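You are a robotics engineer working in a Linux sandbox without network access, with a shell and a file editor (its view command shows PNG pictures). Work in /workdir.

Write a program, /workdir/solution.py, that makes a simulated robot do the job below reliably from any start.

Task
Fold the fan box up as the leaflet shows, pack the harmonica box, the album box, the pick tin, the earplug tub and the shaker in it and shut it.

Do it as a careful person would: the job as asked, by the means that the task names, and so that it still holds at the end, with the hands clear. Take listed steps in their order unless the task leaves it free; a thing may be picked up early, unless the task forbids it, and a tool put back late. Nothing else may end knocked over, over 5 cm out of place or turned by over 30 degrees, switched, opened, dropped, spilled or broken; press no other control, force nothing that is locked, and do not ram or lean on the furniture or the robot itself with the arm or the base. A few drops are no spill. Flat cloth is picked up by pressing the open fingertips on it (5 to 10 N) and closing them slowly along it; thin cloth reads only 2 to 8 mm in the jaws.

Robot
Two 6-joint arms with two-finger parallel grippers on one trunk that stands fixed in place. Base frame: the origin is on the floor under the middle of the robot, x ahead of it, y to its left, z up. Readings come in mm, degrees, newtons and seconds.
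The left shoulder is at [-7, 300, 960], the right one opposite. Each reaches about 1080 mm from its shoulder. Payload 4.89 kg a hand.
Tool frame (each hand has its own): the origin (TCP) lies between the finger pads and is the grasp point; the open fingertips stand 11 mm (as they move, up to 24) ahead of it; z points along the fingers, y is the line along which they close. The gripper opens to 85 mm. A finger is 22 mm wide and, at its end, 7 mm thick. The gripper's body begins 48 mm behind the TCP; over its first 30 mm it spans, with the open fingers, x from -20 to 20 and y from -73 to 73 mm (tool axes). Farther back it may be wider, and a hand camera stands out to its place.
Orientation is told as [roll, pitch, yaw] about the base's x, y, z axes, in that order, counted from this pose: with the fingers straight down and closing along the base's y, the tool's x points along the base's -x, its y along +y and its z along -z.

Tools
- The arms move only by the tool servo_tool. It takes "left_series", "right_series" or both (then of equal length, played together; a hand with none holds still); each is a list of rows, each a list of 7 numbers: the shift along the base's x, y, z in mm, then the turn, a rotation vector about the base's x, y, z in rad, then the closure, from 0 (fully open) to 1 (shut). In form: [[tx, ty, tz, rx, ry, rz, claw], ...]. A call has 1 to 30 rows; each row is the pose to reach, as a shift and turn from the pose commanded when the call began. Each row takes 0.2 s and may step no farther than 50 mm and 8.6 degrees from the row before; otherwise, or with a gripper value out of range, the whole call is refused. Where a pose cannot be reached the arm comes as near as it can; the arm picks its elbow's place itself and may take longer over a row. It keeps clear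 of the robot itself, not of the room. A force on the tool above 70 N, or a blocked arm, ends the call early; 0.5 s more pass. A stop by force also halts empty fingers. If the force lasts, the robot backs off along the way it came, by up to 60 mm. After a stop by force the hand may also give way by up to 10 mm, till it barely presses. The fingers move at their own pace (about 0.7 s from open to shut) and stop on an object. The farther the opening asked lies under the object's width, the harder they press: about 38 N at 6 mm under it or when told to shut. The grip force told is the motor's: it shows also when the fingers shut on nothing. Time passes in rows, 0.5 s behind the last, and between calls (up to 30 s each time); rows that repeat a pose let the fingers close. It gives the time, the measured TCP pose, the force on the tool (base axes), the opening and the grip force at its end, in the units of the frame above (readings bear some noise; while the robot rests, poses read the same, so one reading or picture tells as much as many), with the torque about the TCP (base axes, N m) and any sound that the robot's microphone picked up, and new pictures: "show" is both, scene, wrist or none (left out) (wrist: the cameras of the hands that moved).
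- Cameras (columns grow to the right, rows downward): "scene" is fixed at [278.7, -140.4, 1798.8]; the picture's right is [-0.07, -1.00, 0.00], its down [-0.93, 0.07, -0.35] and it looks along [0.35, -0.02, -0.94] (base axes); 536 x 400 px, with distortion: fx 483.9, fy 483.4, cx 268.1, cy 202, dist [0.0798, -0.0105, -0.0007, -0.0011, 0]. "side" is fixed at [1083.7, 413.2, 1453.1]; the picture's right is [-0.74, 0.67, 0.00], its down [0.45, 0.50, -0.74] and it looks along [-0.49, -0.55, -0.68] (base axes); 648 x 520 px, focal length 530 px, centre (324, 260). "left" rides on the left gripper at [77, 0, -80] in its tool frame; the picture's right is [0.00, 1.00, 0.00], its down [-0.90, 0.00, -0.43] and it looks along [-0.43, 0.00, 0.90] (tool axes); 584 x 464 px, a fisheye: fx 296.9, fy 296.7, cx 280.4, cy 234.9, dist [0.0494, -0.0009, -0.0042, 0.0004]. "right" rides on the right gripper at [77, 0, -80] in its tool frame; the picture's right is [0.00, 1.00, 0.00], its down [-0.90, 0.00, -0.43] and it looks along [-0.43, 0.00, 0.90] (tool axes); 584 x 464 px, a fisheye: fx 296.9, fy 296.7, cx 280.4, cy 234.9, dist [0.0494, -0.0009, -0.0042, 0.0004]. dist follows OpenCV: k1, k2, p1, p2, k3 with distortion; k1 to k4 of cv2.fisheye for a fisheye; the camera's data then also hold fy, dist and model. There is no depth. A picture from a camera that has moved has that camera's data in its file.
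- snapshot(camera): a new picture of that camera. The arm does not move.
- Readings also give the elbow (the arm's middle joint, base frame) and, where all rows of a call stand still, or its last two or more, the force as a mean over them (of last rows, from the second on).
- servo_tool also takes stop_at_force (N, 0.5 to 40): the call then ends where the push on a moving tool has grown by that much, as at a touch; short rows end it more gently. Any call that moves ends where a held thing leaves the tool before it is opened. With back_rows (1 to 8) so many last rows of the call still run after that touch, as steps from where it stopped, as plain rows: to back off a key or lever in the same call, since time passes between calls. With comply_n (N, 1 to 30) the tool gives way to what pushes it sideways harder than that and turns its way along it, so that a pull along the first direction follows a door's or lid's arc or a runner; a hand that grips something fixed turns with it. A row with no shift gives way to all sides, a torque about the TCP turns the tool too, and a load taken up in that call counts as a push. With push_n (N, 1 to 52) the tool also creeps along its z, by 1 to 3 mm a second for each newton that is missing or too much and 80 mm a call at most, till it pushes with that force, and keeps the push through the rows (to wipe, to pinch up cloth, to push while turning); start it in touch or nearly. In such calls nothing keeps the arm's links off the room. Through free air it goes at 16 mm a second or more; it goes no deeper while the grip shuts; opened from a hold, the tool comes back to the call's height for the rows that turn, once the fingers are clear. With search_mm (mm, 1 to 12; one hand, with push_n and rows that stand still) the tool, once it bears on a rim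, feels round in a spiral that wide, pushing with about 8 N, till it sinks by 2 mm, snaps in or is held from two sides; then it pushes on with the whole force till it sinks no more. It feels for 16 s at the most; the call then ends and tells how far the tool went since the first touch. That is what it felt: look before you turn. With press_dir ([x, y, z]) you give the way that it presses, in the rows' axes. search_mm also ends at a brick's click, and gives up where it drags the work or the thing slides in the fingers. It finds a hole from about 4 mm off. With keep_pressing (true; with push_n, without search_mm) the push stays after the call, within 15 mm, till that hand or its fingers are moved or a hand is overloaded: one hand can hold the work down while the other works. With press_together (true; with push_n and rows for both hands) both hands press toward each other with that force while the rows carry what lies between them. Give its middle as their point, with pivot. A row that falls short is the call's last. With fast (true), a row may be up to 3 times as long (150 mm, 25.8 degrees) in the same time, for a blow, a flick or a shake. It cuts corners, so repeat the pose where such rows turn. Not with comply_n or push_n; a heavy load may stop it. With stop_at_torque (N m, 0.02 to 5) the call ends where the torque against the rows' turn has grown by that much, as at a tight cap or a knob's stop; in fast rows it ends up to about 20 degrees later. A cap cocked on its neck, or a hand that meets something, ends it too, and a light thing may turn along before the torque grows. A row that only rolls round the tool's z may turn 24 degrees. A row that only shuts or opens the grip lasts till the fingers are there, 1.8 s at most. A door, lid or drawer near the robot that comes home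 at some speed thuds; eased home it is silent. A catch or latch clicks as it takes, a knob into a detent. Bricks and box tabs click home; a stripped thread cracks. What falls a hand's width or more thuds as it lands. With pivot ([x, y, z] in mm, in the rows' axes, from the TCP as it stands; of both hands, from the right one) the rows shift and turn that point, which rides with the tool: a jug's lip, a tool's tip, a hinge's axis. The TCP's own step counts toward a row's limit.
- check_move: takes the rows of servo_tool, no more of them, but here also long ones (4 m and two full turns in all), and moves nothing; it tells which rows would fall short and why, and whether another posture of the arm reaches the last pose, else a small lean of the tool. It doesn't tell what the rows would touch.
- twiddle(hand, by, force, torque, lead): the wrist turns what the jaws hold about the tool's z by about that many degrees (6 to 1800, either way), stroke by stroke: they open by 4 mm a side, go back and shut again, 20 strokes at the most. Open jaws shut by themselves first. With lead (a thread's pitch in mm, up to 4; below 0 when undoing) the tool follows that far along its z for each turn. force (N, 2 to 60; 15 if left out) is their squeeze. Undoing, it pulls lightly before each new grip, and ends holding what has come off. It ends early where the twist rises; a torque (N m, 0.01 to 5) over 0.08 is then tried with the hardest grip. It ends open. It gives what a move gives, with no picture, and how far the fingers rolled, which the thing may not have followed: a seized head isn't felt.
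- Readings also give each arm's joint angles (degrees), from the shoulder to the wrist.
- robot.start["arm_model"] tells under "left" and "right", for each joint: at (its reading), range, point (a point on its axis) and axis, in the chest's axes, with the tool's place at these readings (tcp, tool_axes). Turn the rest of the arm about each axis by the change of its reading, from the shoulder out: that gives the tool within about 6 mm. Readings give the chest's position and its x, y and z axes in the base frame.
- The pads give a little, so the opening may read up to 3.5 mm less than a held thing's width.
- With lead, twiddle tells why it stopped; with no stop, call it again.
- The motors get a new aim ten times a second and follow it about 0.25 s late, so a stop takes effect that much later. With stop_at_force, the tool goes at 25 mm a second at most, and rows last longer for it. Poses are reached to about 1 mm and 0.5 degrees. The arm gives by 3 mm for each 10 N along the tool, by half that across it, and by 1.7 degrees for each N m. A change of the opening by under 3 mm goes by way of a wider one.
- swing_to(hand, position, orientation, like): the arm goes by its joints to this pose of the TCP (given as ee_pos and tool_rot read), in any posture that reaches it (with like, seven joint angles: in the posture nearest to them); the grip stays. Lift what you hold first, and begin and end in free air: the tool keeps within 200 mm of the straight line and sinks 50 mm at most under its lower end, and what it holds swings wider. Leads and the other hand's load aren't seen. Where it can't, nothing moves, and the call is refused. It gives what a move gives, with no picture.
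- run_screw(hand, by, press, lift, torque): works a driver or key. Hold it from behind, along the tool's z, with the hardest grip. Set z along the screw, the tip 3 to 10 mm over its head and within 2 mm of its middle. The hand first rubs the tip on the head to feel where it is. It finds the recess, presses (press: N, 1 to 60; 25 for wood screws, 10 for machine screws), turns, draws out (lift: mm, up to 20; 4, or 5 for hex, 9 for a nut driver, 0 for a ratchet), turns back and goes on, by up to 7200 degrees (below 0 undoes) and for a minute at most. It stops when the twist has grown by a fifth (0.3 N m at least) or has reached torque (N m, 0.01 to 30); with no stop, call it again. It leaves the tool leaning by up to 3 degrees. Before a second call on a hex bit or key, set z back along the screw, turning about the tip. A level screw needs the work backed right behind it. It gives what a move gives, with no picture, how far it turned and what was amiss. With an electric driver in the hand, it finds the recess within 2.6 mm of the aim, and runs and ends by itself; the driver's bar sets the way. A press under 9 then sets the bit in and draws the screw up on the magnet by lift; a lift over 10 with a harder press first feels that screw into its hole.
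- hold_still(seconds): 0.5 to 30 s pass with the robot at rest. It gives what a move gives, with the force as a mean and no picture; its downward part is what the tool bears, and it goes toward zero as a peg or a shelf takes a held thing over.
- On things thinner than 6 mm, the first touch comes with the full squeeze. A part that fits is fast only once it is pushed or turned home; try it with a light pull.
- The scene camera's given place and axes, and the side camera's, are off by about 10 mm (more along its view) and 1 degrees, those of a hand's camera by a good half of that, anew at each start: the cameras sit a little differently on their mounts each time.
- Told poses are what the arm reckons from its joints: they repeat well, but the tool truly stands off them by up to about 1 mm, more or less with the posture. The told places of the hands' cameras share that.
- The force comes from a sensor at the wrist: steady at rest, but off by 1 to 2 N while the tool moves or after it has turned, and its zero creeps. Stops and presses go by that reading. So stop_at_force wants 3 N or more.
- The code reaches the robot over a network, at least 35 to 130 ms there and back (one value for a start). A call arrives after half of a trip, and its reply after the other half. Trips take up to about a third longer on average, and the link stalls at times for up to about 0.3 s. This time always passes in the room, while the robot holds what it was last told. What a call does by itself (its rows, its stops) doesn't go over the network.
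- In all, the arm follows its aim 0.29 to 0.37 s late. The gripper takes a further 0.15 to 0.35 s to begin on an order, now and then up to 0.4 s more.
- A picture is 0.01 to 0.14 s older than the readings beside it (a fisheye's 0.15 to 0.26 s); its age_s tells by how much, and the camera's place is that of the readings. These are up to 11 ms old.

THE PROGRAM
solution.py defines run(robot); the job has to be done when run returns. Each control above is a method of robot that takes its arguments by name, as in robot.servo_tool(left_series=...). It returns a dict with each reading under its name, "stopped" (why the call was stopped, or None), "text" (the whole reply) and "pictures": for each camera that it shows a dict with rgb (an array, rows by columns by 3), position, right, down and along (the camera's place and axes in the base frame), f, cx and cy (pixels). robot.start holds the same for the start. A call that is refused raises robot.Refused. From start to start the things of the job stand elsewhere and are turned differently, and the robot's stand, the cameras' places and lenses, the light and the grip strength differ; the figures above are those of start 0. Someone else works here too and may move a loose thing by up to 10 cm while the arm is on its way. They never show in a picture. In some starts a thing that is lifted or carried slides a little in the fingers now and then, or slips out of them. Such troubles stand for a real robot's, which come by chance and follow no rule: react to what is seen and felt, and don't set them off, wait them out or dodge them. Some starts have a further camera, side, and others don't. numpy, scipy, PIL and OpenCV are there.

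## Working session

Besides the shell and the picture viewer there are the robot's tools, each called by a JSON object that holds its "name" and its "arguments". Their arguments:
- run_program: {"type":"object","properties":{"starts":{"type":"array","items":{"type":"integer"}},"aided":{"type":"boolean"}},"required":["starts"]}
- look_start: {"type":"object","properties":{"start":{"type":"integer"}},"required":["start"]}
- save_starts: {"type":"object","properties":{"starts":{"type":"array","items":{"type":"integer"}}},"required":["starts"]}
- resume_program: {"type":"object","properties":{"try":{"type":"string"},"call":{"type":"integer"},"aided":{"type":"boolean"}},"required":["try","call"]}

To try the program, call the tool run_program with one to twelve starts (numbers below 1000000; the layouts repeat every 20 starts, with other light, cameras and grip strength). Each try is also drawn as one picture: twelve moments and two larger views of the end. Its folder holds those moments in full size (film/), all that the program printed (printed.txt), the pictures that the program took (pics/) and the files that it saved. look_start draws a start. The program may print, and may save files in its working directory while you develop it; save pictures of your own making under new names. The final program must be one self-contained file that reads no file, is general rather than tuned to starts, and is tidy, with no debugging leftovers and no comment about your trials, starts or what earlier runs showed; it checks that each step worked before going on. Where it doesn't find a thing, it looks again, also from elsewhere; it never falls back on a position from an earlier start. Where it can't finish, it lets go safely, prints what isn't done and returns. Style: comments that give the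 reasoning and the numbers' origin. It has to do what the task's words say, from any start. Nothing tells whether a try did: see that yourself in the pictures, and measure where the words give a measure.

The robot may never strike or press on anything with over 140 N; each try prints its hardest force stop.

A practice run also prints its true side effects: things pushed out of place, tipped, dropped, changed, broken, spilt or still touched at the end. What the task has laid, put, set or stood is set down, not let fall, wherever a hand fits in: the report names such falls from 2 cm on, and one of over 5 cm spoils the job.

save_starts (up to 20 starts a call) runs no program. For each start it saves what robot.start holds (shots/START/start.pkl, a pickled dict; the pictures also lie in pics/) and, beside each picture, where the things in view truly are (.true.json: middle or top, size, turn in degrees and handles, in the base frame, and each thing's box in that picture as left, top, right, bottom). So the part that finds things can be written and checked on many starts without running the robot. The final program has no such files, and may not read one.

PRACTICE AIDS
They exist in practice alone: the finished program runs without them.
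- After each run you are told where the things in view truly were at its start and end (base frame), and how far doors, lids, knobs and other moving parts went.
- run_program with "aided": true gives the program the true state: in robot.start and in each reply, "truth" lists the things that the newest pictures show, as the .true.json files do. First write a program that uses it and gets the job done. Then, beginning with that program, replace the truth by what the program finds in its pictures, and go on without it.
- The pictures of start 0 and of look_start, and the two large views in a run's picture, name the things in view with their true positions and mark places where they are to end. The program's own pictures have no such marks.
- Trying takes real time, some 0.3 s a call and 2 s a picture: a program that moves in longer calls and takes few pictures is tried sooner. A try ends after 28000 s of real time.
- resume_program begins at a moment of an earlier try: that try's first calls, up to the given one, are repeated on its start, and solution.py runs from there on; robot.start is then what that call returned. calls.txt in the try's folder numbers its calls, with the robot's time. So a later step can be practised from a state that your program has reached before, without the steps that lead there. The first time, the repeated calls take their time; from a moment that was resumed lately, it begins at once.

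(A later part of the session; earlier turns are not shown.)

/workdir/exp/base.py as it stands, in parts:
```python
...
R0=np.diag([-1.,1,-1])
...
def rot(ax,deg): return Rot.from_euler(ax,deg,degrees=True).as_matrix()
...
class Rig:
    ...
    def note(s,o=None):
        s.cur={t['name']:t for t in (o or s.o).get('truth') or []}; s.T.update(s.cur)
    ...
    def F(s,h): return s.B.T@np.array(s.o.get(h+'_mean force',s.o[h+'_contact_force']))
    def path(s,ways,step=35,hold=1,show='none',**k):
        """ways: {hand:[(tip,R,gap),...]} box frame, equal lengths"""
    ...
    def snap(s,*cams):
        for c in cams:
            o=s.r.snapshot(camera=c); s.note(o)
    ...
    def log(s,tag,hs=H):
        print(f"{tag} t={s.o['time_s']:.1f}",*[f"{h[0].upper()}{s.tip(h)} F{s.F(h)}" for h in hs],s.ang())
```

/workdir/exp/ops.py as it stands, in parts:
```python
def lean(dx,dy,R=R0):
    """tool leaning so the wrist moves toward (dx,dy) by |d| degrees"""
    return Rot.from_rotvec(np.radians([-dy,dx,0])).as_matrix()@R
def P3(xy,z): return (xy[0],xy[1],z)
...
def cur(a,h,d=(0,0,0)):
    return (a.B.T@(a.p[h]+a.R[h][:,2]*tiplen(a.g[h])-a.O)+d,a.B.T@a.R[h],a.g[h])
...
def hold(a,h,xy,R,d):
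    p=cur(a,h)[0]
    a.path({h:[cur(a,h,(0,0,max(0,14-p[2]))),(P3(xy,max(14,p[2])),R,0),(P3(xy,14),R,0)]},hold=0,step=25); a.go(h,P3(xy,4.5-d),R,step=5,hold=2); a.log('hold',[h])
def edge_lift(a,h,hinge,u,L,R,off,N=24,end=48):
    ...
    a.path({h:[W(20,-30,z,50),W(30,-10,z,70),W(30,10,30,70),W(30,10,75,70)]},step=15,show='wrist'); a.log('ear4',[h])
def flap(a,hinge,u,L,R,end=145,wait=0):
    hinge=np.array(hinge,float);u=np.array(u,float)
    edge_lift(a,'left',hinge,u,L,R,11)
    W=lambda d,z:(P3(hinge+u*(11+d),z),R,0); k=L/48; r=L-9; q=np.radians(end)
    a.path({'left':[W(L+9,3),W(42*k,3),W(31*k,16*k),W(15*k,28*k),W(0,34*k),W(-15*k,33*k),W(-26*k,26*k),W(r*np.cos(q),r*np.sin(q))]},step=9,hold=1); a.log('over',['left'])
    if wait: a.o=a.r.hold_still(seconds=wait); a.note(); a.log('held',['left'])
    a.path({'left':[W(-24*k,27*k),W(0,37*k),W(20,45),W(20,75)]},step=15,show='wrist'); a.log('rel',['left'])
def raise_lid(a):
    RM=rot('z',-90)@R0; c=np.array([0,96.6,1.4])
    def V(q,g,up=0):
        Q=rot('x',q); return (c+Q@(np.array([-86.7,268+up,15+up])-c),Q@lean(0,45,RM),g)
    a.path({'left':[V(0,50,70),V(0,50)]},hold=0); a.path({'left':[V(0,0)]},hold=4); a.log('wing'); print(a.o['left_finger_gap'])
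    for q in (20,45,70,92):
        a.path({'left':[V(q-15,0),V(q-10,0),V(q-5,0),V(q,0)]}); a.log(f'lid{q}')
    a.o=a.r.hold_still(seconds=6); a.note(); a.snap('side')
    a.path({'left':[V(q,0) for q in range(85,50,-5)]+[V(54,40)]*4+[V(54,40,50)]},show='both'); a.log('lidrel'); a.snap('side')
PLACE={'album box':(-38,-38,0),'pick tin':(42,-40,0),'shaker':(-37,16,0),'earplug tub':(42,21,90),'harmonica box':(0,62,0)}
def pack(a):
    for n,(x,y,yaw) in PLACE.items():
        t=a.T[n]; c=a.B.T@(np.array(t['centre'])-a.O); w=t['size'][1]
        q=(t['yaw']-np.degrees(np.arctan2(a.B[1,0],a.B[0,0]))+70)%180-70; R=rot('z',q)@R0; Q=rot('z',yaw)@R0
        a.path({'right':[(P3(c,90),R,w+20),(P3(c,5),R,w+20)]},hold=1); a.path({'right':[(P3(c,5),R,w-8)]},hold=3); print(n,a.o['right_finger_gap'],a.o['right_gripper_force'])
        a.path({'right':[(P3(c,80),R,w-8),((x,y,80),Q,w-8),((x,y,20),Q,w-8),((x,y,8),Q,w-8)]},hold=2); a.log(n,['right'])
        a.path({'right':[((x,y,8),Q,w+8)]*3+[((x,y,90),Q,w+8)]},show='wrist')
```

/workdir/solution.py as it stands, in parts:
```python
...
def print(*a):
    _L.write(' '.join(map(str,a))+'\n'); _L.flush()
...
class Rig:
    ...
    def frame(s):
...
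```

View /workdir/view/a.png

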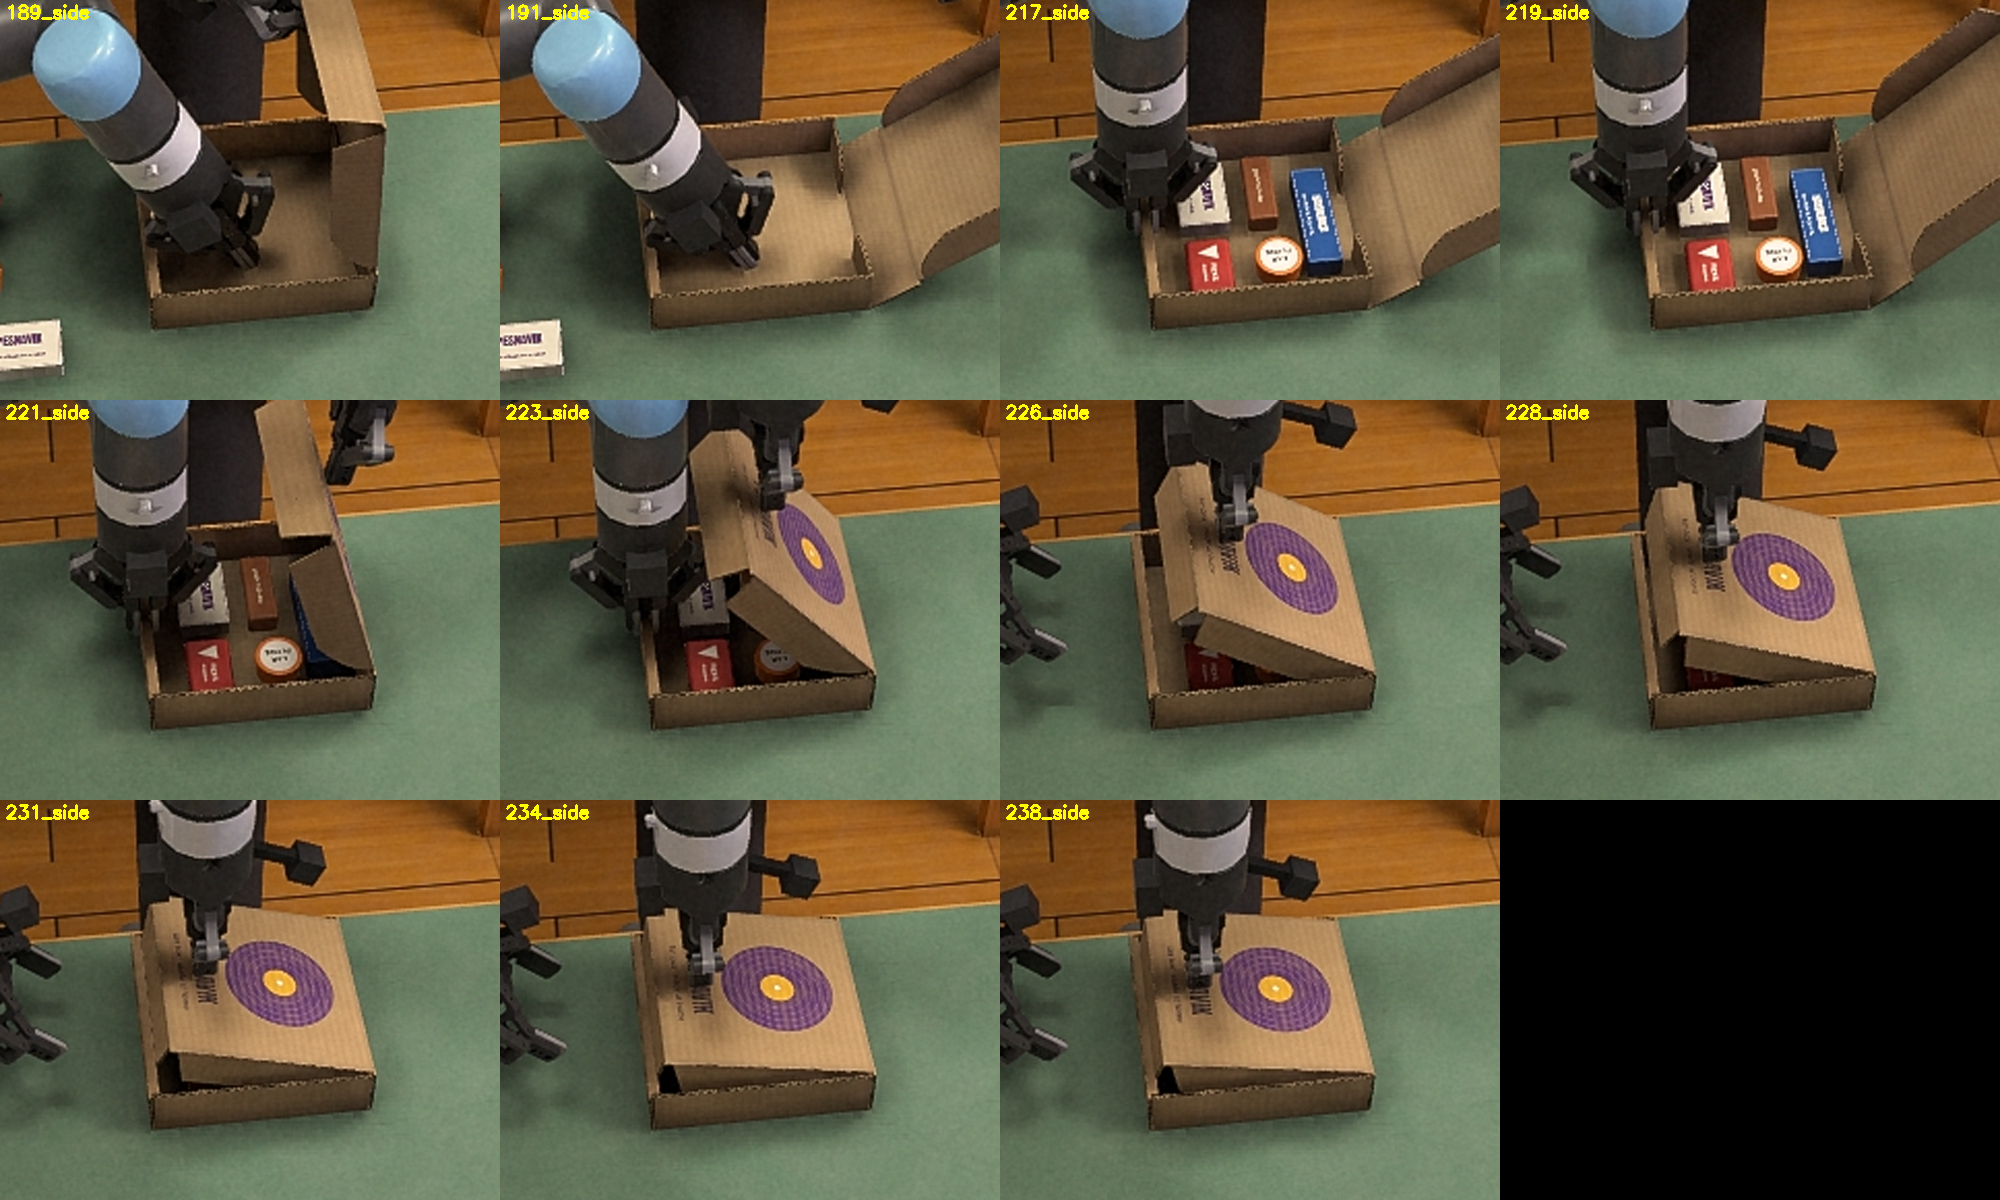

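```bash
cd /workdir
cat > exp/e7.py <<'EOF'
def run(robot):
    a=Rig(robot)
    RM=rot('z',-90)@R0; R9=rot('z',90)@R0
    def V(b,l,t,off=0,r=155):
        p=np.array([0,96.6,1.4])+rot('x',b)@[0,48.2,0]+rot('x',b+l)@[0,r,-1.4-off]; R=lean(0,t,RM)
        return (p+R[:,0]*11,R,0)
    def go(*w,**k):
        a.path({'left':[V(*x) for x in w]},step=8,hold=2,**k); a.snap('side'); a.log(str(w[-1]),['left'])
    go((82,80,0))
    go((82,88,0)); a.snap('right')
    if a.F('left')[2]>2:
        go((90,75,0))
        RT=lean(0,-50,R0)
        a.path({'right':[((0,-120,62),RT,0),((0,-100,62),RT,0)]},hold=3); a.path({'right':[((0,-85,62),RT,0)]},step=5); a.snap('side'); a.log('tuck')
        go((90,80,0)); a.snap('right')
        a.path({'right':[((0,-170,62),RT,0)]})
    go((86,90,0))
    go((90,88,0))
    go((90,89,0))
    go((90,90,0))
    go((90,91,0)); a.snap('right')
    go((90,92,0))
    go((90,88,0))
    go((90,85,0))
    go((90,91,0))
    a.o=a.r.hold_still(seconds=15); a.note()
    go((90,85,0))
    go((90,80,0))
    go((90,60,0)); a.snap('right')
EOF
./mk exp/ops.py exp/e7.py; ./res 022 493.7
```

```text
/workdir/runs/022_start3 493.8 ['189', '493.8', 's', 'servo_tool']
```

{"name": "resume_program", "arguments": {"try": "022_start3", "call": 189, "aided": true}}

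```text
start 3: the program ran to its end; ended at 545 s after 41 calls; force stops 0; side effects: fan box lid is still touched; picture: runs/023_start3/film.png
truly, at the start (base frame, mm): fan box middle [577.0, 20.0, 741.0], turned 1.0 degrees; harmonica box middle [567.0, -400.0, 751.0], turned 107.0 degrees; fan box inside top [577.0, 21.0, 743.0], turned 1.0 degrees; album box middle [662.0, -233.0, 749.0], turned 90.0 degrees; pick tin middle [511.0, -273.0, 749.0], turned -18.0 degrees; earplug tub middle [584.0, -268.0, 750.0], turned -86.0 degrees; shaker middle [647.0, -404.0, 751.0], turned -58.0 degrees; fan box left side middle [461.0, 17.0, 741.0], turned to 0.0 degrees (shut 90.0, open 0.0); fan box back wall middle [574.0, 140.0, 741.0], turned to -0.0 degrees (shut 90.0, open 0.0); fan box right side middle [692.0, 22.0, 741.0], turned to 0.0 degrees (shut 90.0, open 0.0); fan box left back ear middle [459.0, 137.0, 741.0], turned to 0.0 degrees (shut 90.0, open 0.0); fan box front wall middle [579.0, -101.0, 741.0], turned to -0.0 degrees (shut 90.0, open 0.0); fan box right back ear middle [689.0, 142.0, 741.0], turned to 0.0 degrees (shut 90.0, open 0.0); fan box wall top middle [580.0, -128.0, 741.0], turned to -0.0 degrees (shut 90.0, open 0.0); fan box left front ear middle [464.0, -105.0, 741.0], turned to -0.0 degrees (shut 90.0, open 0.0); fan box right front ear middle [695.0, -100.0, 741.0], turned to -0.0 degrees (shut 90.0, open 0.0)
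truly, at the end (base frame, mm): fan box middle [556.0, -23.0, 741.0], turned 0.0 degrees; harmonica box middle [557.0, 39.0, 754.0], turned 0.0 degrees; album box middle [518.0, -63.0, 752.0], turned 0.0 degrees; pick tin middle [599.0, -64.0, 752.0], turned 0.0 degrees; earplug tub middle [598.0, -2.0, 753.0], turned -90.0 degrees; shaker middle [519.0, -9.0, 754.0], turned -1.0 degrees; fan box lid flap middle [556.0, -90.0, 860.0], turned to 93.1 degrees (shut 90.0, open 0.0); fan box lid middle [556.0, -2.0, 834.0], turned to 67.3 degrees (shut 90.0, open 0.0); fan box wall top middle [556.0, -117.0, 790.0], turned to 89.2 degrees (shut 90.0, open 0.0); fan box front wall middle [556.0, -120.0, 766.0], turned to 89.4 degrees (shut 90.0, open 0.0); fan box inner wall middle [556.0, -113.0, 766.0], turned to 89.9 degrees (shut 90.0, open 0.0); fan box right lid wing middle [642.0, -13.0, 819.0], turned to 94.0 degrees (shut 90.0, open 0.0); fan box left lid wing middle [469.0, -14.0, 819.0], turned to 89.9 degrees (shut 90.0, open 0.0); fan box right side middle [648.0, -23.0, 766.0], turned to 89.6 degrees (shut 90.0, open 0.0); fan box left side middle [465.0, -23.0, 766.0], turned to 89.6 degrees (shut 90.0, open 0.0); fan box back wall middle [556.0, 76.0, 766.0], turned to 83.7 degrees (shut 90.0, open 0.0)
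truly, parts that move: fan box left side turns from 90 (shut) to 0 (open) degrees: 0 at the start, 0 to 89.6 on the way, 89.6 at the end; fan box back wall turns from 90 (shut) to 0 (open) degrees: -0 at the start, -0.1 to 90.6 on the way, 83.7 at the end; fan box right side turns from 90 (shut) to 0 (open) degrees: 0 at the start, 0 to 89.6 on the way, 89.6 at the end; fan box left back ear turns from 90 (shut) to 0 (open) degrees: 0 at the start, 0 to 91.9 on the way, 89.3 at the end; fan box front wall turns from 90 (shut) to 0 (open) degrees: -0 at the start, -0 to 90.5 on the way, 89.4 at the end; fan box right back ear turns from 90 (shut) to 0 (open) degrees: 0 at the start, 0 to 92.8 on the way, 92.7 at the end; fan box wall top turns from 90 (shut) to 0 (open) degrees: -0 at the start, -0 to 93.1 on the way, 89.2 at the end; fan box left front ear turns from 90 (shut) to 0 (open) degrees: -0 at the start, -0 to -0 on the way, -0 at the end
```

```bash
cd /workdir && ./lg | cut -c1-240 ; ./vw - side
```

```text
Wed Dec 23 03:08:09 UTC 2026
runs/023_start3
(82, 80, 0) t=495.3 L[  0.2 -32.9  97.2] F[-0.7  2.1 -3.3] LS=90 RS=90 FW=89 WT=89 IW=90 BW=91 LID=71 LW=90 RW=94 FL=93 box[556, -22, 741] 0 t0
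(82, 88, 0) t=497.2 L[  0.1 -37.6  81.5] F[-3.5  7.6  8.4] LS=90 RS=90 RBE=93 FW=89 WT=89 IW=90 BW=91 LID=77 LW=90 RW=94 FL=93 box[556, -23, 741] 0 t0
(90, 75, 0) t=499.0 L[  0.7 -42.6  89.5] F[-0.9  2.2 -3.7] LS=90 RS=90 LBE=92 FW=89 WT=89 IW=90 BW=91 LID=75 LW=90 RW=94 FL=93 box[556, -23, 741] 0 t0
tuck t=505.0 L[  0.8 -42.6  89.7] F[-0.9  2.6 -3.1] R[ -0.6 -85.8  62.2] F[-0.6 -1.8  0.5] LS=90 RS=90 LBE=92 FW=89 WT=89 IW=90 BW=90 LID=75 LW=90 RW=94 FL=106 box[556, -23, 741] 0 t0
(90, 80, 0) t=506.7 L[  0.7 -44.7  78.5] F[-0.9  4.9  0.5] LS=90 RS=90 LBE=92 FW=89 WT=89 IW=90 BW=90 LID=79 LW=90 RW=94 FL=112 box[556, -23, 741] 0 t0
(86, 90, 0) t=510.2 L[  0.8 -43.9  60.6] F[-0.6  1.5 -3.2] LS=90 RS=90 FW=89 WT=89 IW=90 BW=90 LID=86 LW=90 RW=94 FL=93 box[556, -23, 741] 0 t0
(90, 88, 0) t=511.7 L[  0.6 -48.3  55.4] F[-0.6  2.3 -3.2] LS=90 RS=90 FW=89 WT=89 IW=90 BW=91 LID=88 LW=90 RW=94 FL=93 box[556, -23, 741] 0 t0
(90, 89, 0) t=513.1 L[  0.4 -48.2  52.3] F[-0.4  1.4 -3.2] LS=90 RS=90 FW=89 WT=89 IW=90 BW=90 LID=89 LW=90 RW=94 FL=93 box[556, -23, 741] 0 t0
(90, 90, 0) t=514.6 L[  0.5 -48.2  49.5] F[-0.4  1.3 -3.2] LS=90 RS=90 FW=89 WT=89 IW=90 BW=90 LID=90 LW=90 RW=94 FL=93 box[556, -23, 741] 0 t0
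(90, 91, 0) t=516.1 L[  0.4 -48.3  46.6] F[-0.5  2.3 -3.3] LS=90 RS=90 FW=89 WT=89 IW=90 BW=91 LID=91 LW=90 RW=94 FL=93 box[556, -23, 741] 0 t0
(90, 92, 0) t=517.7 L[  0.3 -48.2  45.4] F[-1.3  3.1 -0.7] LS=90 RS=90 LBE=92 FW=89 WT=89 IW=90 BW=91 LID=92 LW=90 RW=94 FL=93 box[556, -23, 741] 0 t0
(90, 88, 0) t=519.4 L[  0.8 -48.   54.7] F[-0.8  2.3 -3.8] LS=90 RS=90 LBE=92 FW=89 WT=89 IW=90 BW=90 LID=88 LW=90 RW=94 FL=93 box[556, -23, 741] 0 t0
(90, 85, 0) t=521.1 L[  0.4 -46.8  62.9] F[-0.9  2.4 -3.5] LS=90 RS=90 LBE=92 FW=89 WT=89 IW=90 BW=88 LID=87 LW=90 RW=94 FL=93 box[556, -23, 741] 0 t0
(90, 91, 0) t=523.1 L[  0.7 -48.   47.3] F[-0.1  2.5 -2.8] LS=90 RS=90 LBE=92 FW=89 WT=89 IW=90 BW=89 LID=92 LW=90 RW=94 FL=93 box[556, -23, 741] 0 t0
(90, 85, 0) t=540.6 L[  0.3 -47.2  62.8] F[-1.1  2.5 -4. ] LS=90 RS=90 LBE=92 FW=89 WT=89 IW=90 BW=87 LID=88 LW=90 RW=94 FL=93 box[556, -23, 741] 0 t0
(90, 80, 0) t=542.3 L[  0.6 -45.3  76.7] F[-1.   2.2 -3.7] LS=90 RS=90 LBE=90 FW=89 WT=89 IW=90 BW=87 LID=84 LW=90 RW=94 FL=93 box[556, -23, 741] 0 t0
(90, 60, 0) t=545.0 L[  0.6 -26.2 127. ] F[-1.5  1.5 -3.7] LS=90 RS=90 FW=89 WT=89 IW=90 BW=84 LID=67 LW=90 RW=94 FL=93 box[556, -23, 741] 0 t0
```

```bash
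cd /workdir
python3 - <<'EOF'
s=open('/workdir/exp/ops.py').read()
s+='''
def flap(a,hinge,u,L,R,end=145,wait=0):
    hinge=np.array(hinge,float);u=np.array(u,float)
    z0=edge_lift(a,'left',hinge,u,L,R,11)
    W=lambda d,z:(P3(hinge+u*(11+d),z+z0),R,0); k=L/48; r=L-10
    def A(q): q=np.radians(q); return W(r*np.cos(q),r*np.sin(q)+1.4)
    qs=[q for q in (90,110,130,150) if q<end-5]+[end]
    a.path({'left':[W(L+9,3),W(42*k,3),W(31*k,16*k),W(15*k,28*k)]+[A(q) for q in qs]},step=9,hold=1); a.log('over',['left'])
    if wait: a.o=a.r.hold_still(seconds=wait); a.note(); a.log('held',['left'])
    a.path({'left':[A(q) for q in qs[::-1]]+[W(20,38),W(25,75)]},step=15,show='wrist'); a.log('rel',['left'])
def raise_lid(a):
    RM=rot('z',-90)@R0; c=np.array([0,96.6,1.4])
    def V(q,g,up=0,dx=0):
        Q=rot('x',q); return (c+Q@(np.array([-86.7+dx,262+up,15+up])-c),Q@lean(0,45,RM),g)
    a.path({'left':[V(0,60,70,-14),V(0,60,0,-14)]},hold=0); a.path({'left':[V(0,40,0,-12),V(0,20,0,-6),V(0,0)]},step=3,hold=4); a.log('wing'); print(a.o['left_finger_gap'])
    a.path({'left':[V(q,0) for q in range(7,93,7)]}); a.log(f'lid')
    a.o=a.r.hold_still(seconds=6); a.note(); a.snap('side')
    a.path({'left':[V(q,0) for q in range(85,40,-7)]+[V(42,50,0,-12)]*4+[V(42,50,50,-12)]},show='both'); a.log('lidrel'); a.snap('side')
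'''
open('/workdir/exp/ops.py','w').write(s)
EOF
cat > exp/sh.py <<'EOF'
def shut(a):
    def LP(b,l,x,s,d): return np.array([0,96.6,1.4])+rot('x',b)@[0,48.2,0]+rot('x',b+l)@[x,s,d]
    def V(b,l,t,x2=-122,s=140,off=0):
        # lid frame: x, s, d ; x2 = x of the wing finger's corner
        th=b+l; G=rot('x',th)@rot('y',18)@rot('x',-th)
        R=G@lean(0,t,rot('z',-90)@R0)
        c=R[:,1]*np.sign(-R[0,1]); p=LP(b,l,x2+81,s,-1.4-off)
        return (p+c*42.5+R[:,0]*11,R,85)
    RF=lean(15,-20)
    def U(l,x): return (LP(90,l,x,140,25)-RF[:,0]*11,RF,0)
    a.path({'right':[((0,-93.3,80),R0,30),((0,-93.3,28),R0,30)],'left':[((-80,400,200),V(15,0,45)[1],85),V(15,0,45,s=215)]}); a.path({'right':[((0,-93.3,28),R0,0)]},hold=3,show='both'); a.log('ready'); a.snap('side')
    def go(*w,r=None,step=15,**k):
        W={'left':[V(*x) for x in w]}
        if r: W['right']=r
        a.path(W,step=step,hold=2,**k); a.snap('side'); a.log(str(w[-1]))
    go((15,0,45,-122,160),(25,0,45,-122,160),(35,0,45,-122,160),(45,2,45,-122,160),(55,3,45,-122,160),(65,6,40,-122,155),(75,8,35,-122,150),(85,10,30,-122,145),(90,15,25),(90,22,20))
    a.path({'right':[((0,-93.3,28),R0,30)]*3+[((0,-95,70),R0,30),((135,-80,120),RF,0),U(22,122)]}); a.snap('side'); a.log('free')
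    go((90,22,20,-100),r=[U(22,100)],step=5)
    go((90,22,20,-82),r=[U(22,82)],step=5)
    go((90,32,10,-82),(90,42,0,-82),r=[U(32,82),U(42,82)],step=8)
    go((90,48,0,-82),r=[U(48,82)],step=8)
    if a.F('left')[2]>10: return
    go((90,55,0,-82),(90,62,0,-82),r=[U(55,82),U(62,82)],step=8)
    go((90,62,0,-104),r=[U(62,104)],step=5)
    a.path({'right':[U(62,130),((100,-170,100),lean(0,-45),0),((0,-170,62),lean(0,-50),0)]})
    go((90,72,0,-104))
    go((90,80,0,-104))
    if a.F('left')[2]>8: return
    go((90,86,0,-104))
    go((90,92,0,-104))
    a.o=a.r.hold_still(seconds=10); a.note()
    go((90,85,0,-104))
    go((90,60,0,-104)); a.snap('right')
    for i in range(2): a.o=a.r.hold_still(seconds=15); a.snap('side'); a.log('wait')
EOF
cat > exp/e8.py <<'EOF'
def run(robot):
    a=Rig(robot)
    RR=lean(0,-35); RM=rot('z',-90)@R0
    flap(a,(-86.7,248),(-1,0),39.8,R0,end=105)
    hold(a,'right',(-10,235),RR,17); a.frame()
    a.path({'left':[((-80,330,100),R0,0),((80,330,100),R0,0)]})
    flap(a,(86.7,248),(1,0),39.8,R0,end=105)
    hold(a,'right',(0,215),RR,17); a.frame()
    a.path({'left':[((80,330,100),R0,0),((0,340,100),RM,0)]})
    flap(a,(0,327.5),(0,1),38.5,RM,end=168,wait=8)
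    a.path({'right':[cur(a,'right',(0,0,30)),((0,200,70),RR,0),((0,30,80),RR,0)],'left':[cur(a,'left'),((0,370,100),RM,0),((0,370,100),RM,0)]},show='both'); a.frame()
    hold(a,'right',(30,0),lean(0,-30),11)
    raise_lid(a)
    a.path({'right':[cur(a,'right',(0,0,30)),((0,-20,90),R0,0)],'left':[cur(a,'left',(0,0,50)),((-50,350,300),RM,0)]},show='both'); a.frame()
    pack(a)
    shut(a)
EOF
./mk exp/ops.py exp/sh.py exp/e8.py; python3 - <<'EOF'
import os; os.chdir('/tmp')
exec(open('/workdir/solution.py').read())
import builtins; print=builtins.print
np.set_printoptions(precision=2)
for th,t in ((15,45),(112,20),(132,0),(180,0)):
    G=rot('x',th)@rot('y',18)@rot('x',-th); R=G@lean(0,t,rot('z',-90)@R0); c=R[:,1]*np.sign(-R[0,1])
    print(th,'z',R[:,2],'x',R[:,0],'c in lid',rot('x',-th)@c)
EOF
./res 019 260.2
```

```text
15 z [-0.15 -0.71 -0.68] x [-0.27  0.7  -0.67] c in lid [-0.95 -0.    0.31]
112 z [ 0.21 -0.31 -0.93] x [-0.23  0.91 -0.36] c in lid [-0.95  0.    0.31]
132 z [ 0.21  0.02 -0.98] x [-0.23  0.97 -0.02] c in lid [-0.95  0.    0.31]
180 z [ 0.31  0.   -0.95] x [-0.  1. -0.] c in lid [-0.95  0.    0.31]
/workdir/runs/019_start3 260.2 ['100', '260.2', 's', 'servo_tool']
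```

{"name": "resume_program", "arguments": {"try": "019_start3", "call": 100, "aided": true}}

```text
start 3: the program ran to its end; ended at 520 s after 101 calls; force stops 0; side effects: none; picture: runs/024_start3/film.png
truly, at the start (base frame, mm): fan box middle [577.0, 20.0, 741.0], turned 1.0 degrees; harmonica box middle [567.0, -400.0, 751.0], turned 107.0 degrees; fan box inside top [577.0, 21.0, 743.0], turned 1.0 degrees; album box middle [662.0, -233.0, 749.0], turned 90.0 degrees; pick tin middle [511.0, -273.0, 749.0], turned -18.0 degrees; earplug tub middle [584.0, -268.0, 750.0], turned -86.0 degrees; shaker middle [647.0, -404.0, 751.0], turned -58.0 degrees; fan box left side middle [461.0, 17.0, 741.0], turned to 0.0 degrees (shut 90.0, open 0.0); fan box back wall middle [574.0, 140.0, 741.0], turned to -0.0 degrees (shut 90.0, open 0.0); fan box right side middle [692.0, 22.0, 741.0], turned to 0.0 degrees (shut 90.0, open 0.0); fan box left back ear middle [459.0, 137.0, 741.0], turned to 0.0 degrees (shut 90.0, open 0.0); fan box front wall middle [579.0, -101.0, 741.0], turned to -0.0 degrees (shut 90.0, open 0.0); fan box right back ear middle [689.0, 142.0, 741.0], turned to 0.0 degrees (shut 90.0, open 0.0); fan box wall top middle [580.0, -128.0, 741.0], turned to -0.0 degrees (shut 90.0, open 0.0); fan box left front ear middle [464.0, -105.0, 741.0], turned to -0.0 degrees (shut 90.0, open 0.0); fan box right front ear middle [695.0, -100.0, 741.0], turned to -0.0 degrees (shut 90.0, open 0.0)
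truly, at the end (base frame, mm): fan box middle [551.0, -27.0, 741.0], turned 2.0 degrees; pick tin middle [594.0, -66.0, 752.0], turned 2.0 degrees; fan box left lid wing middle [463.0, -28.0, 767.0], turned to 87.7 degrees (shut 90.0, open 0.0); fan box wall top middle [554.0, -120.0, 790.0], turned to 90.1 degrees (shut 90.0, open 0.0); fan box left side middle [459.0, -30.0, 766.0], turned to 89.4 degrees (shut 90.0, open 0.0); fan box lid middle [550.0, -22.0, 786.0], turned to 91.4 degrees (shut 90.0, open 0.0); fan box front wall middle [554.0, -124.0, 766.0], turned to 89.4 degrees (shut 90.0, open 0.0); fan box inner wall middle [554.0, -116.0, 766.0], turned to 89.1 degrees (shut 90.0, open 0.0); fan box lid flap middle [554.0, -109.0, 764.0], turned to 101.3 degrees (shut 90.0, open 0.0); fan box back wall middle [547.0, 70.0, 766.0], turned to 90.6 degrees (shut 90.0, open 0.0); fan box right lid wing middle [638.0, -22.0, 767.0], turned to 87.8 degrees (shut 90.0, open 0.0); fan box right side middle [642.0, -23.0, 766.0], turned to 89.6 degrees (shut 90.0, open 0.0); fan box right back ear middle [612.0, 68.0, 766.0], turned to 92.7 degrees (shut 90.0, open 0.0); box leaflet middle [846.0, -250.0, 873.0], turned -90.0 degrees
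truly, parts that move: fan box left side turns from 90 (shut) to 0 (open) degrees: 0 at the start, 0 to 89.7 on the way, 89.4 at the end; fan box back wall turns from 90 (shut) to 0 (open) degrees: -0 at the start, -1.8 to 90.6 on the way, 90.6 at the end; fan box right side turns from 90 (shut) to 0 (open) degrees: 0 at the start, 0 to 89.7 on the way, 89.6 at the end; fan box left back ear turns from 90 (shut) to 0 (open) degrees: 0 at the start, 0 to 92 on the way, 91.8 at the end; fan box front wall turns from 90 (shut) to 0 (open) degrees: -0 at the start, -0 to 90.6 on the way, 89.4 at the end; fan box right back ear turns from 90 (shut) to 0 (open) degrees: 0 at the start, 0 to 93 on the way, 92.7 at the end; fan box wall top turns from 90 (shut) to 0 (open) degrees: -0 at the start, -0 to 93.5 on the way, 90.1 at the end; fan box left front ear turns from 90 (shut) to 0 (open) degrees: -0 at the start, -0 to 90.1 on the way, 89.6 at the end
```

```bash
cd /workdir && ./lg | sed 's/LS=.. //;s/RS=.. //;s/[LR][BF]E=.. //g' | cut -c1-240 | grep -v '^touch\|^low\|^press' ; ./vw - side
```

```text
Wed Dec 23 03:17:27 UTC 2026
runs/024_start3
lift t=270.5 L[-126.7  248.2   22.5] F[-26.3   3.2   9.1] R[ 13.4 234.4   3.5] F[11.7 -1.  29. ] LW=35 box[555, -20, 742] 0 t0
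rel t=272.9 L[-146.8  247.1    1.9] F[ 0.1 -0.   0.5] LW=12 box[555, -20, 742] 0 t0
over t=275.9 L[-91.5 246.9  28.8] F[-6.3 -2.1  0.9] LW=94 box[556, -20, 742] 0 t0
rel t=278.2 L[-123.1  247.    73.5] F[-0.3 -0.4 -0.1] LW=47 box[556, -20, 742] 0 t0
hold t=282.1 R[-10.1 234.5   3.7] F[-6.8 -5.  33. ] LW=47 box[554, -20, 742] 0 t0
frame [554.2 -20.3 740. ] -0.11
lift t=295.3 L[125.9 247.7  28.9] F[16.8  0.2  9. ] R[-12.4 234.6   3.7] F[-11.9  -5.4  34.4] LW=47 RW=47 box[554, -20, 742] 0 t0
rel t=297.7 L[146.7 247.1   2.9] F[-0.4 -0.   0.3] LW=47 RW=20 box[554, -20, 742] 0 t0
over t=300.7 L[ 91.8 247.2  29.3] F[ 4.9 -0.9 -0.7] LW=47 RW=105 box[554, -20, 742] 0 t0
rel t=303.1 L[122.5 247.1  74. ] F[-0.8 -0.1  0. ] LW=46 RW=53 box[554, -20, 742] 0 t0
hold t=307.0 R[ -0.3 215.    3.5] F[-7.7 -4.6 33.9] LW=46 RW=53 box[554, -20, 741] 0 t0
frame [554.2 -19.8 740. ] -0.14
lift t=321.3 L[  0.7 365.6  28.4] F[-3.  21.1  9.4] R[  0.9 213.2   3.4] F[ -4.8 -14.5  34.1] LW=46 RW=53 FL=46 box[555, -21, 742] 0 t0
rel t=323.6 L[  0.5 384.7   2.1] F[-0.9  1.9 -3.5] LW=46 RW=53 FL=20 box[555, -21, 742] 0 t0
over t=327.8 L[  0.4 310.5   7.3] F[-1.8  4.3 -1.1] LW=46 RW=53 FL=169 box[555, -21, 742] 0 t0
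held t=336.4 L[  0.5 310.4   7. ] F[-1.1  4.3 -1.5] LW=46 RW=53 FL=170 box[555, -21, 742] 0 t0
rel t=339.3 L[  0.  362.5  74.2] F[-0.9  1.9 -4.5] LW=46 RW=53 FL=102 box[555, -21, 742] 0 t0
frame [554.6 -21.4 740. ] -0.26
hold t=346.0 R[30.6 -2.1  4.5] F[-2.7 -0.5 28.8] FW=90 WT=90 IW=90 FL=102 box[555, -22, 742] 0 t0
wing t=351.9 L[-85.7 261.   14.7] F[-0.3 -0.   3.3] R[30.7 -2.   4.3] F[-1.9  1.5 27.4] FW=90 WT=92 IW=89 LW=89 FL=102 box[555, -22, 741] 0 t0
3.2
lid t=355.4 L[-86.7  79.8 165.7] F[-1.   4.6 -7.5] R[30.8 -1.7  4.3] F[-2.8  0.8 28. ] FW=90 WT=93 IW=88 BW=90 LID=1 LW=89 FL=102 box[555, -22, 742] 0 t0
lidrel t=365.9 L[-98.7 214.  191.6] F[-0.2  2.4 -3.7] R[31.1 -1.6  4.1] F[-1.9 -0.2 27.3] FW=90 WT=94 IW=87 LW=50 FL=102 box[553, -23, 741] 1 t0
frame [553.4 -22.6 740. ] 0.91
album box 43.9 33.3
album box t=379.6 R[-38.7 -38.4   8.5] F[0.4 0.5 0.1] FW=89 WT=92 IW=87 BW=38 box[553, -23, 741] 1 t0
pick tin 40.0 34.7
pick tin t=390.7 R[ 41.5 -40.3   8.9] F[0.3 0.2 0. ] FW=89 WT=92 IW=87 BW=38 FL=102 box[553, -23, 741] 1 t0
shaker 28.1 34.1
shaker t=403.4 R[-37.3  15.7   8.7] F[0.7 0.7 0.4] FW=89 WT=92 IW=87 BW=38 FL=102 box[553, -23, 741] 1 t0
earplug tub 41.2 33.6
earplug tub t=416.4 R[41.4 20.4  8.9] F[-0.9  1.3 -1.5] FW=89 WT=92 IW=87 BW=38 FL=102 box[553, -23, 741] 1 t0
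harmonica box 30.8 34.2
harmonica box t=430.0 R[-1.  60.9  8.5] F[ 0.9  0.2 -0.1] FW=89 WT=92 IW=87 BW=38 box[553, -23, 741] 1 t0
ready t=438.0 L[-84.4 354.7  72.4] F[-2.5  2.7 -0.6] R[ -0.1 -94.1  27.8] F[0.4 0.2 0.6] FW=90 WT=92 IW=89 LW=50 FL=102 box[553, -23, 742] 1 t0
(90, 22, 20) t=446.1 L[-83.8  42.7 169.9] F[-0.   2.8 -0.2] R[ -0.  -94.3  27.8] F[-0.2 -0.8  1.1] FW=90 WT=92 IW=89 LID=21 LW=50 FL=102 box[553, -23, 742] 1 t0
free t=450.4 L[-83.9  42.8 170. ] F[ 0.   2.8 -0.7] R[132.7  21.1 167.5] F[ 0.1 -0.   1.3] BW=91 LID=21 LW=50 RW=53 FL=102 box[553, -24, 741] 1 t0
(90, 22, 20, -100) t=452.6 L[-61.9  43.5 169.8] F[-3.   1.4 -0.5] R[110.3  20.6 167.1] F[ 2.4 -0.   0.9] BW=91 LID=19 LW=60 RW=71 FL=102 box[554, -28, 741] 2 t0
(90, 22, 20, -82) t=454.9 L[-45.5  43.3 169.8] F[-7.3  2.  -1.1] R[ 95.   20.2 168.1] F[ 7.8 -0.6  1.8] BW=91 LID=19 LW=86 RW=112 FL=102 box[559, -29, 741] 1 t0
(90, 42, 0, -82) t=457.8 L[-44.9   4.9 144.9] F[-5.4  2.3 -1.1] R[ 94.2 -16.3 134.3] F[ 6.5 -1.1  1.4] WT=90 BW=91 LID=40 LW=88 RW=112 FL=102 box[559, -27, 741] 2 t0
(90, 48, 0, -82) t=459.5 L[-45.1  -4.5 134.6] F[-6.   4.4  0.9] R[ 94.6 -25.  122.5] F[ 7.7 -2.5 -0.7] WT=90 LID=46 LW=88 RW=110 FL=102 box[558, -27, 742] 2 t0
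(90, 62, 0, -82) t=461.9 L[-44.3 -21.7 104.9] F[-5.3  3.7  1.5] R[ 94.4 -39.6  90.6] F[ 6.9 -2.5  0.5] WT=90 IW=89 LID=60 LW=88 RW=110 FL=102 box[557, -25, 742] 2 t0
(90, 62, 0, -104) t=464.2 L[-64.8 -21.7 103.3] F[ 0.9  1.3 -2.6] R[114.  -38.7  90.3] F[-0.1 -0.2  0.7] WT=90 IW=89 LID=61 LW=87 RW=87 FL=102 box[550, -26, 741] 2 t0
(90, 72, 0, -104) t=468.8 L[-64.2 -29.6  80.7] F[ 1.8  2.5 -0.8] R[  -0.  -170.5   62.1] F[ 0.2 -0.8  1.5] FW=89 WT=90 IW=89 LID=71 LW=87 FL=102 box[551, -27, 741] 2 t0
(90, 80, 0, -104) t=470.4 L[-63.9 -32.3  61.4] F[ 1.1  0.8 -0.9] R[  -0.  -170.5   62.1] F[ 0.3 -0.6  1.4] FW=89 WT=90 IW=89 LID=79 LW=88 FL=101 box[550, -27, 741] 2 t0
(90, 86, 0, -104) t=471.9 L[-63.  -33.3  46.3] F[ 1.2  1.8 -1.2] R[  -0.  -170.5   62.1] F[ 0.4 -0.7  1.2] FW=89 WT=90 IW=89 LID=85 LW=88 FL=101 box[550, -27, 741] 2 t0
(90, 92, 0, -104) t=473.4 L[-63.1 -32.6  32.6] F[0.9 0.9 0.3] R[  -0.  -170.5   62.2] F[-0.  -0.7  1.1] FW=89 WT=90 IW=89 LID=91 LW=88 FL=101 box[551, -27, 741] 2 t0
(90, 85, 0, -104) t=485.7 L[-63.5 -33.3  48.8] F[ 1.3  1.2 -3. ] R[  -0.  -170.5   62.1] F[-0.4 -0.1  0.8] FW=89 WT=90 IW=89 LID=91 LW=88 FL=101 box[551, -27, 741] 2 t0
(90, 60, 0, -104) t=488.0 L[-65.1 -19.9 107.8] F[ 0.   1.2 -2.5] R[   0.1 -170.4   62.1] F[-0.1 -0.3  0.9] FW=89 WT=90 IW=89 LID=91 LW=88 FL=101 box[551, -27, 741] 2 t0
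wait t=503.9 L[-65.1 -19.9 107.8] F[ 0.6  0.7 -2.5] R[  -0.  -170.4   62.1] F[-0.  -0.6  1. ] FW=89 WT=90 IW=89 BW=91 LID=91 LW=88 FL=101 box[551, -27, 741] 2 t0
wait t=519.6 L[-65.1 -19.9 107.8] F[ 1.   1.  -2.6] R[   0.1 -170.4   62.1] F[ 0.2 -0.7  1.3] FW=89 WT=90 IW=89 BW=91 LID=91 LW=88 FL=101 box[551, -27, 741] 2 t0
```

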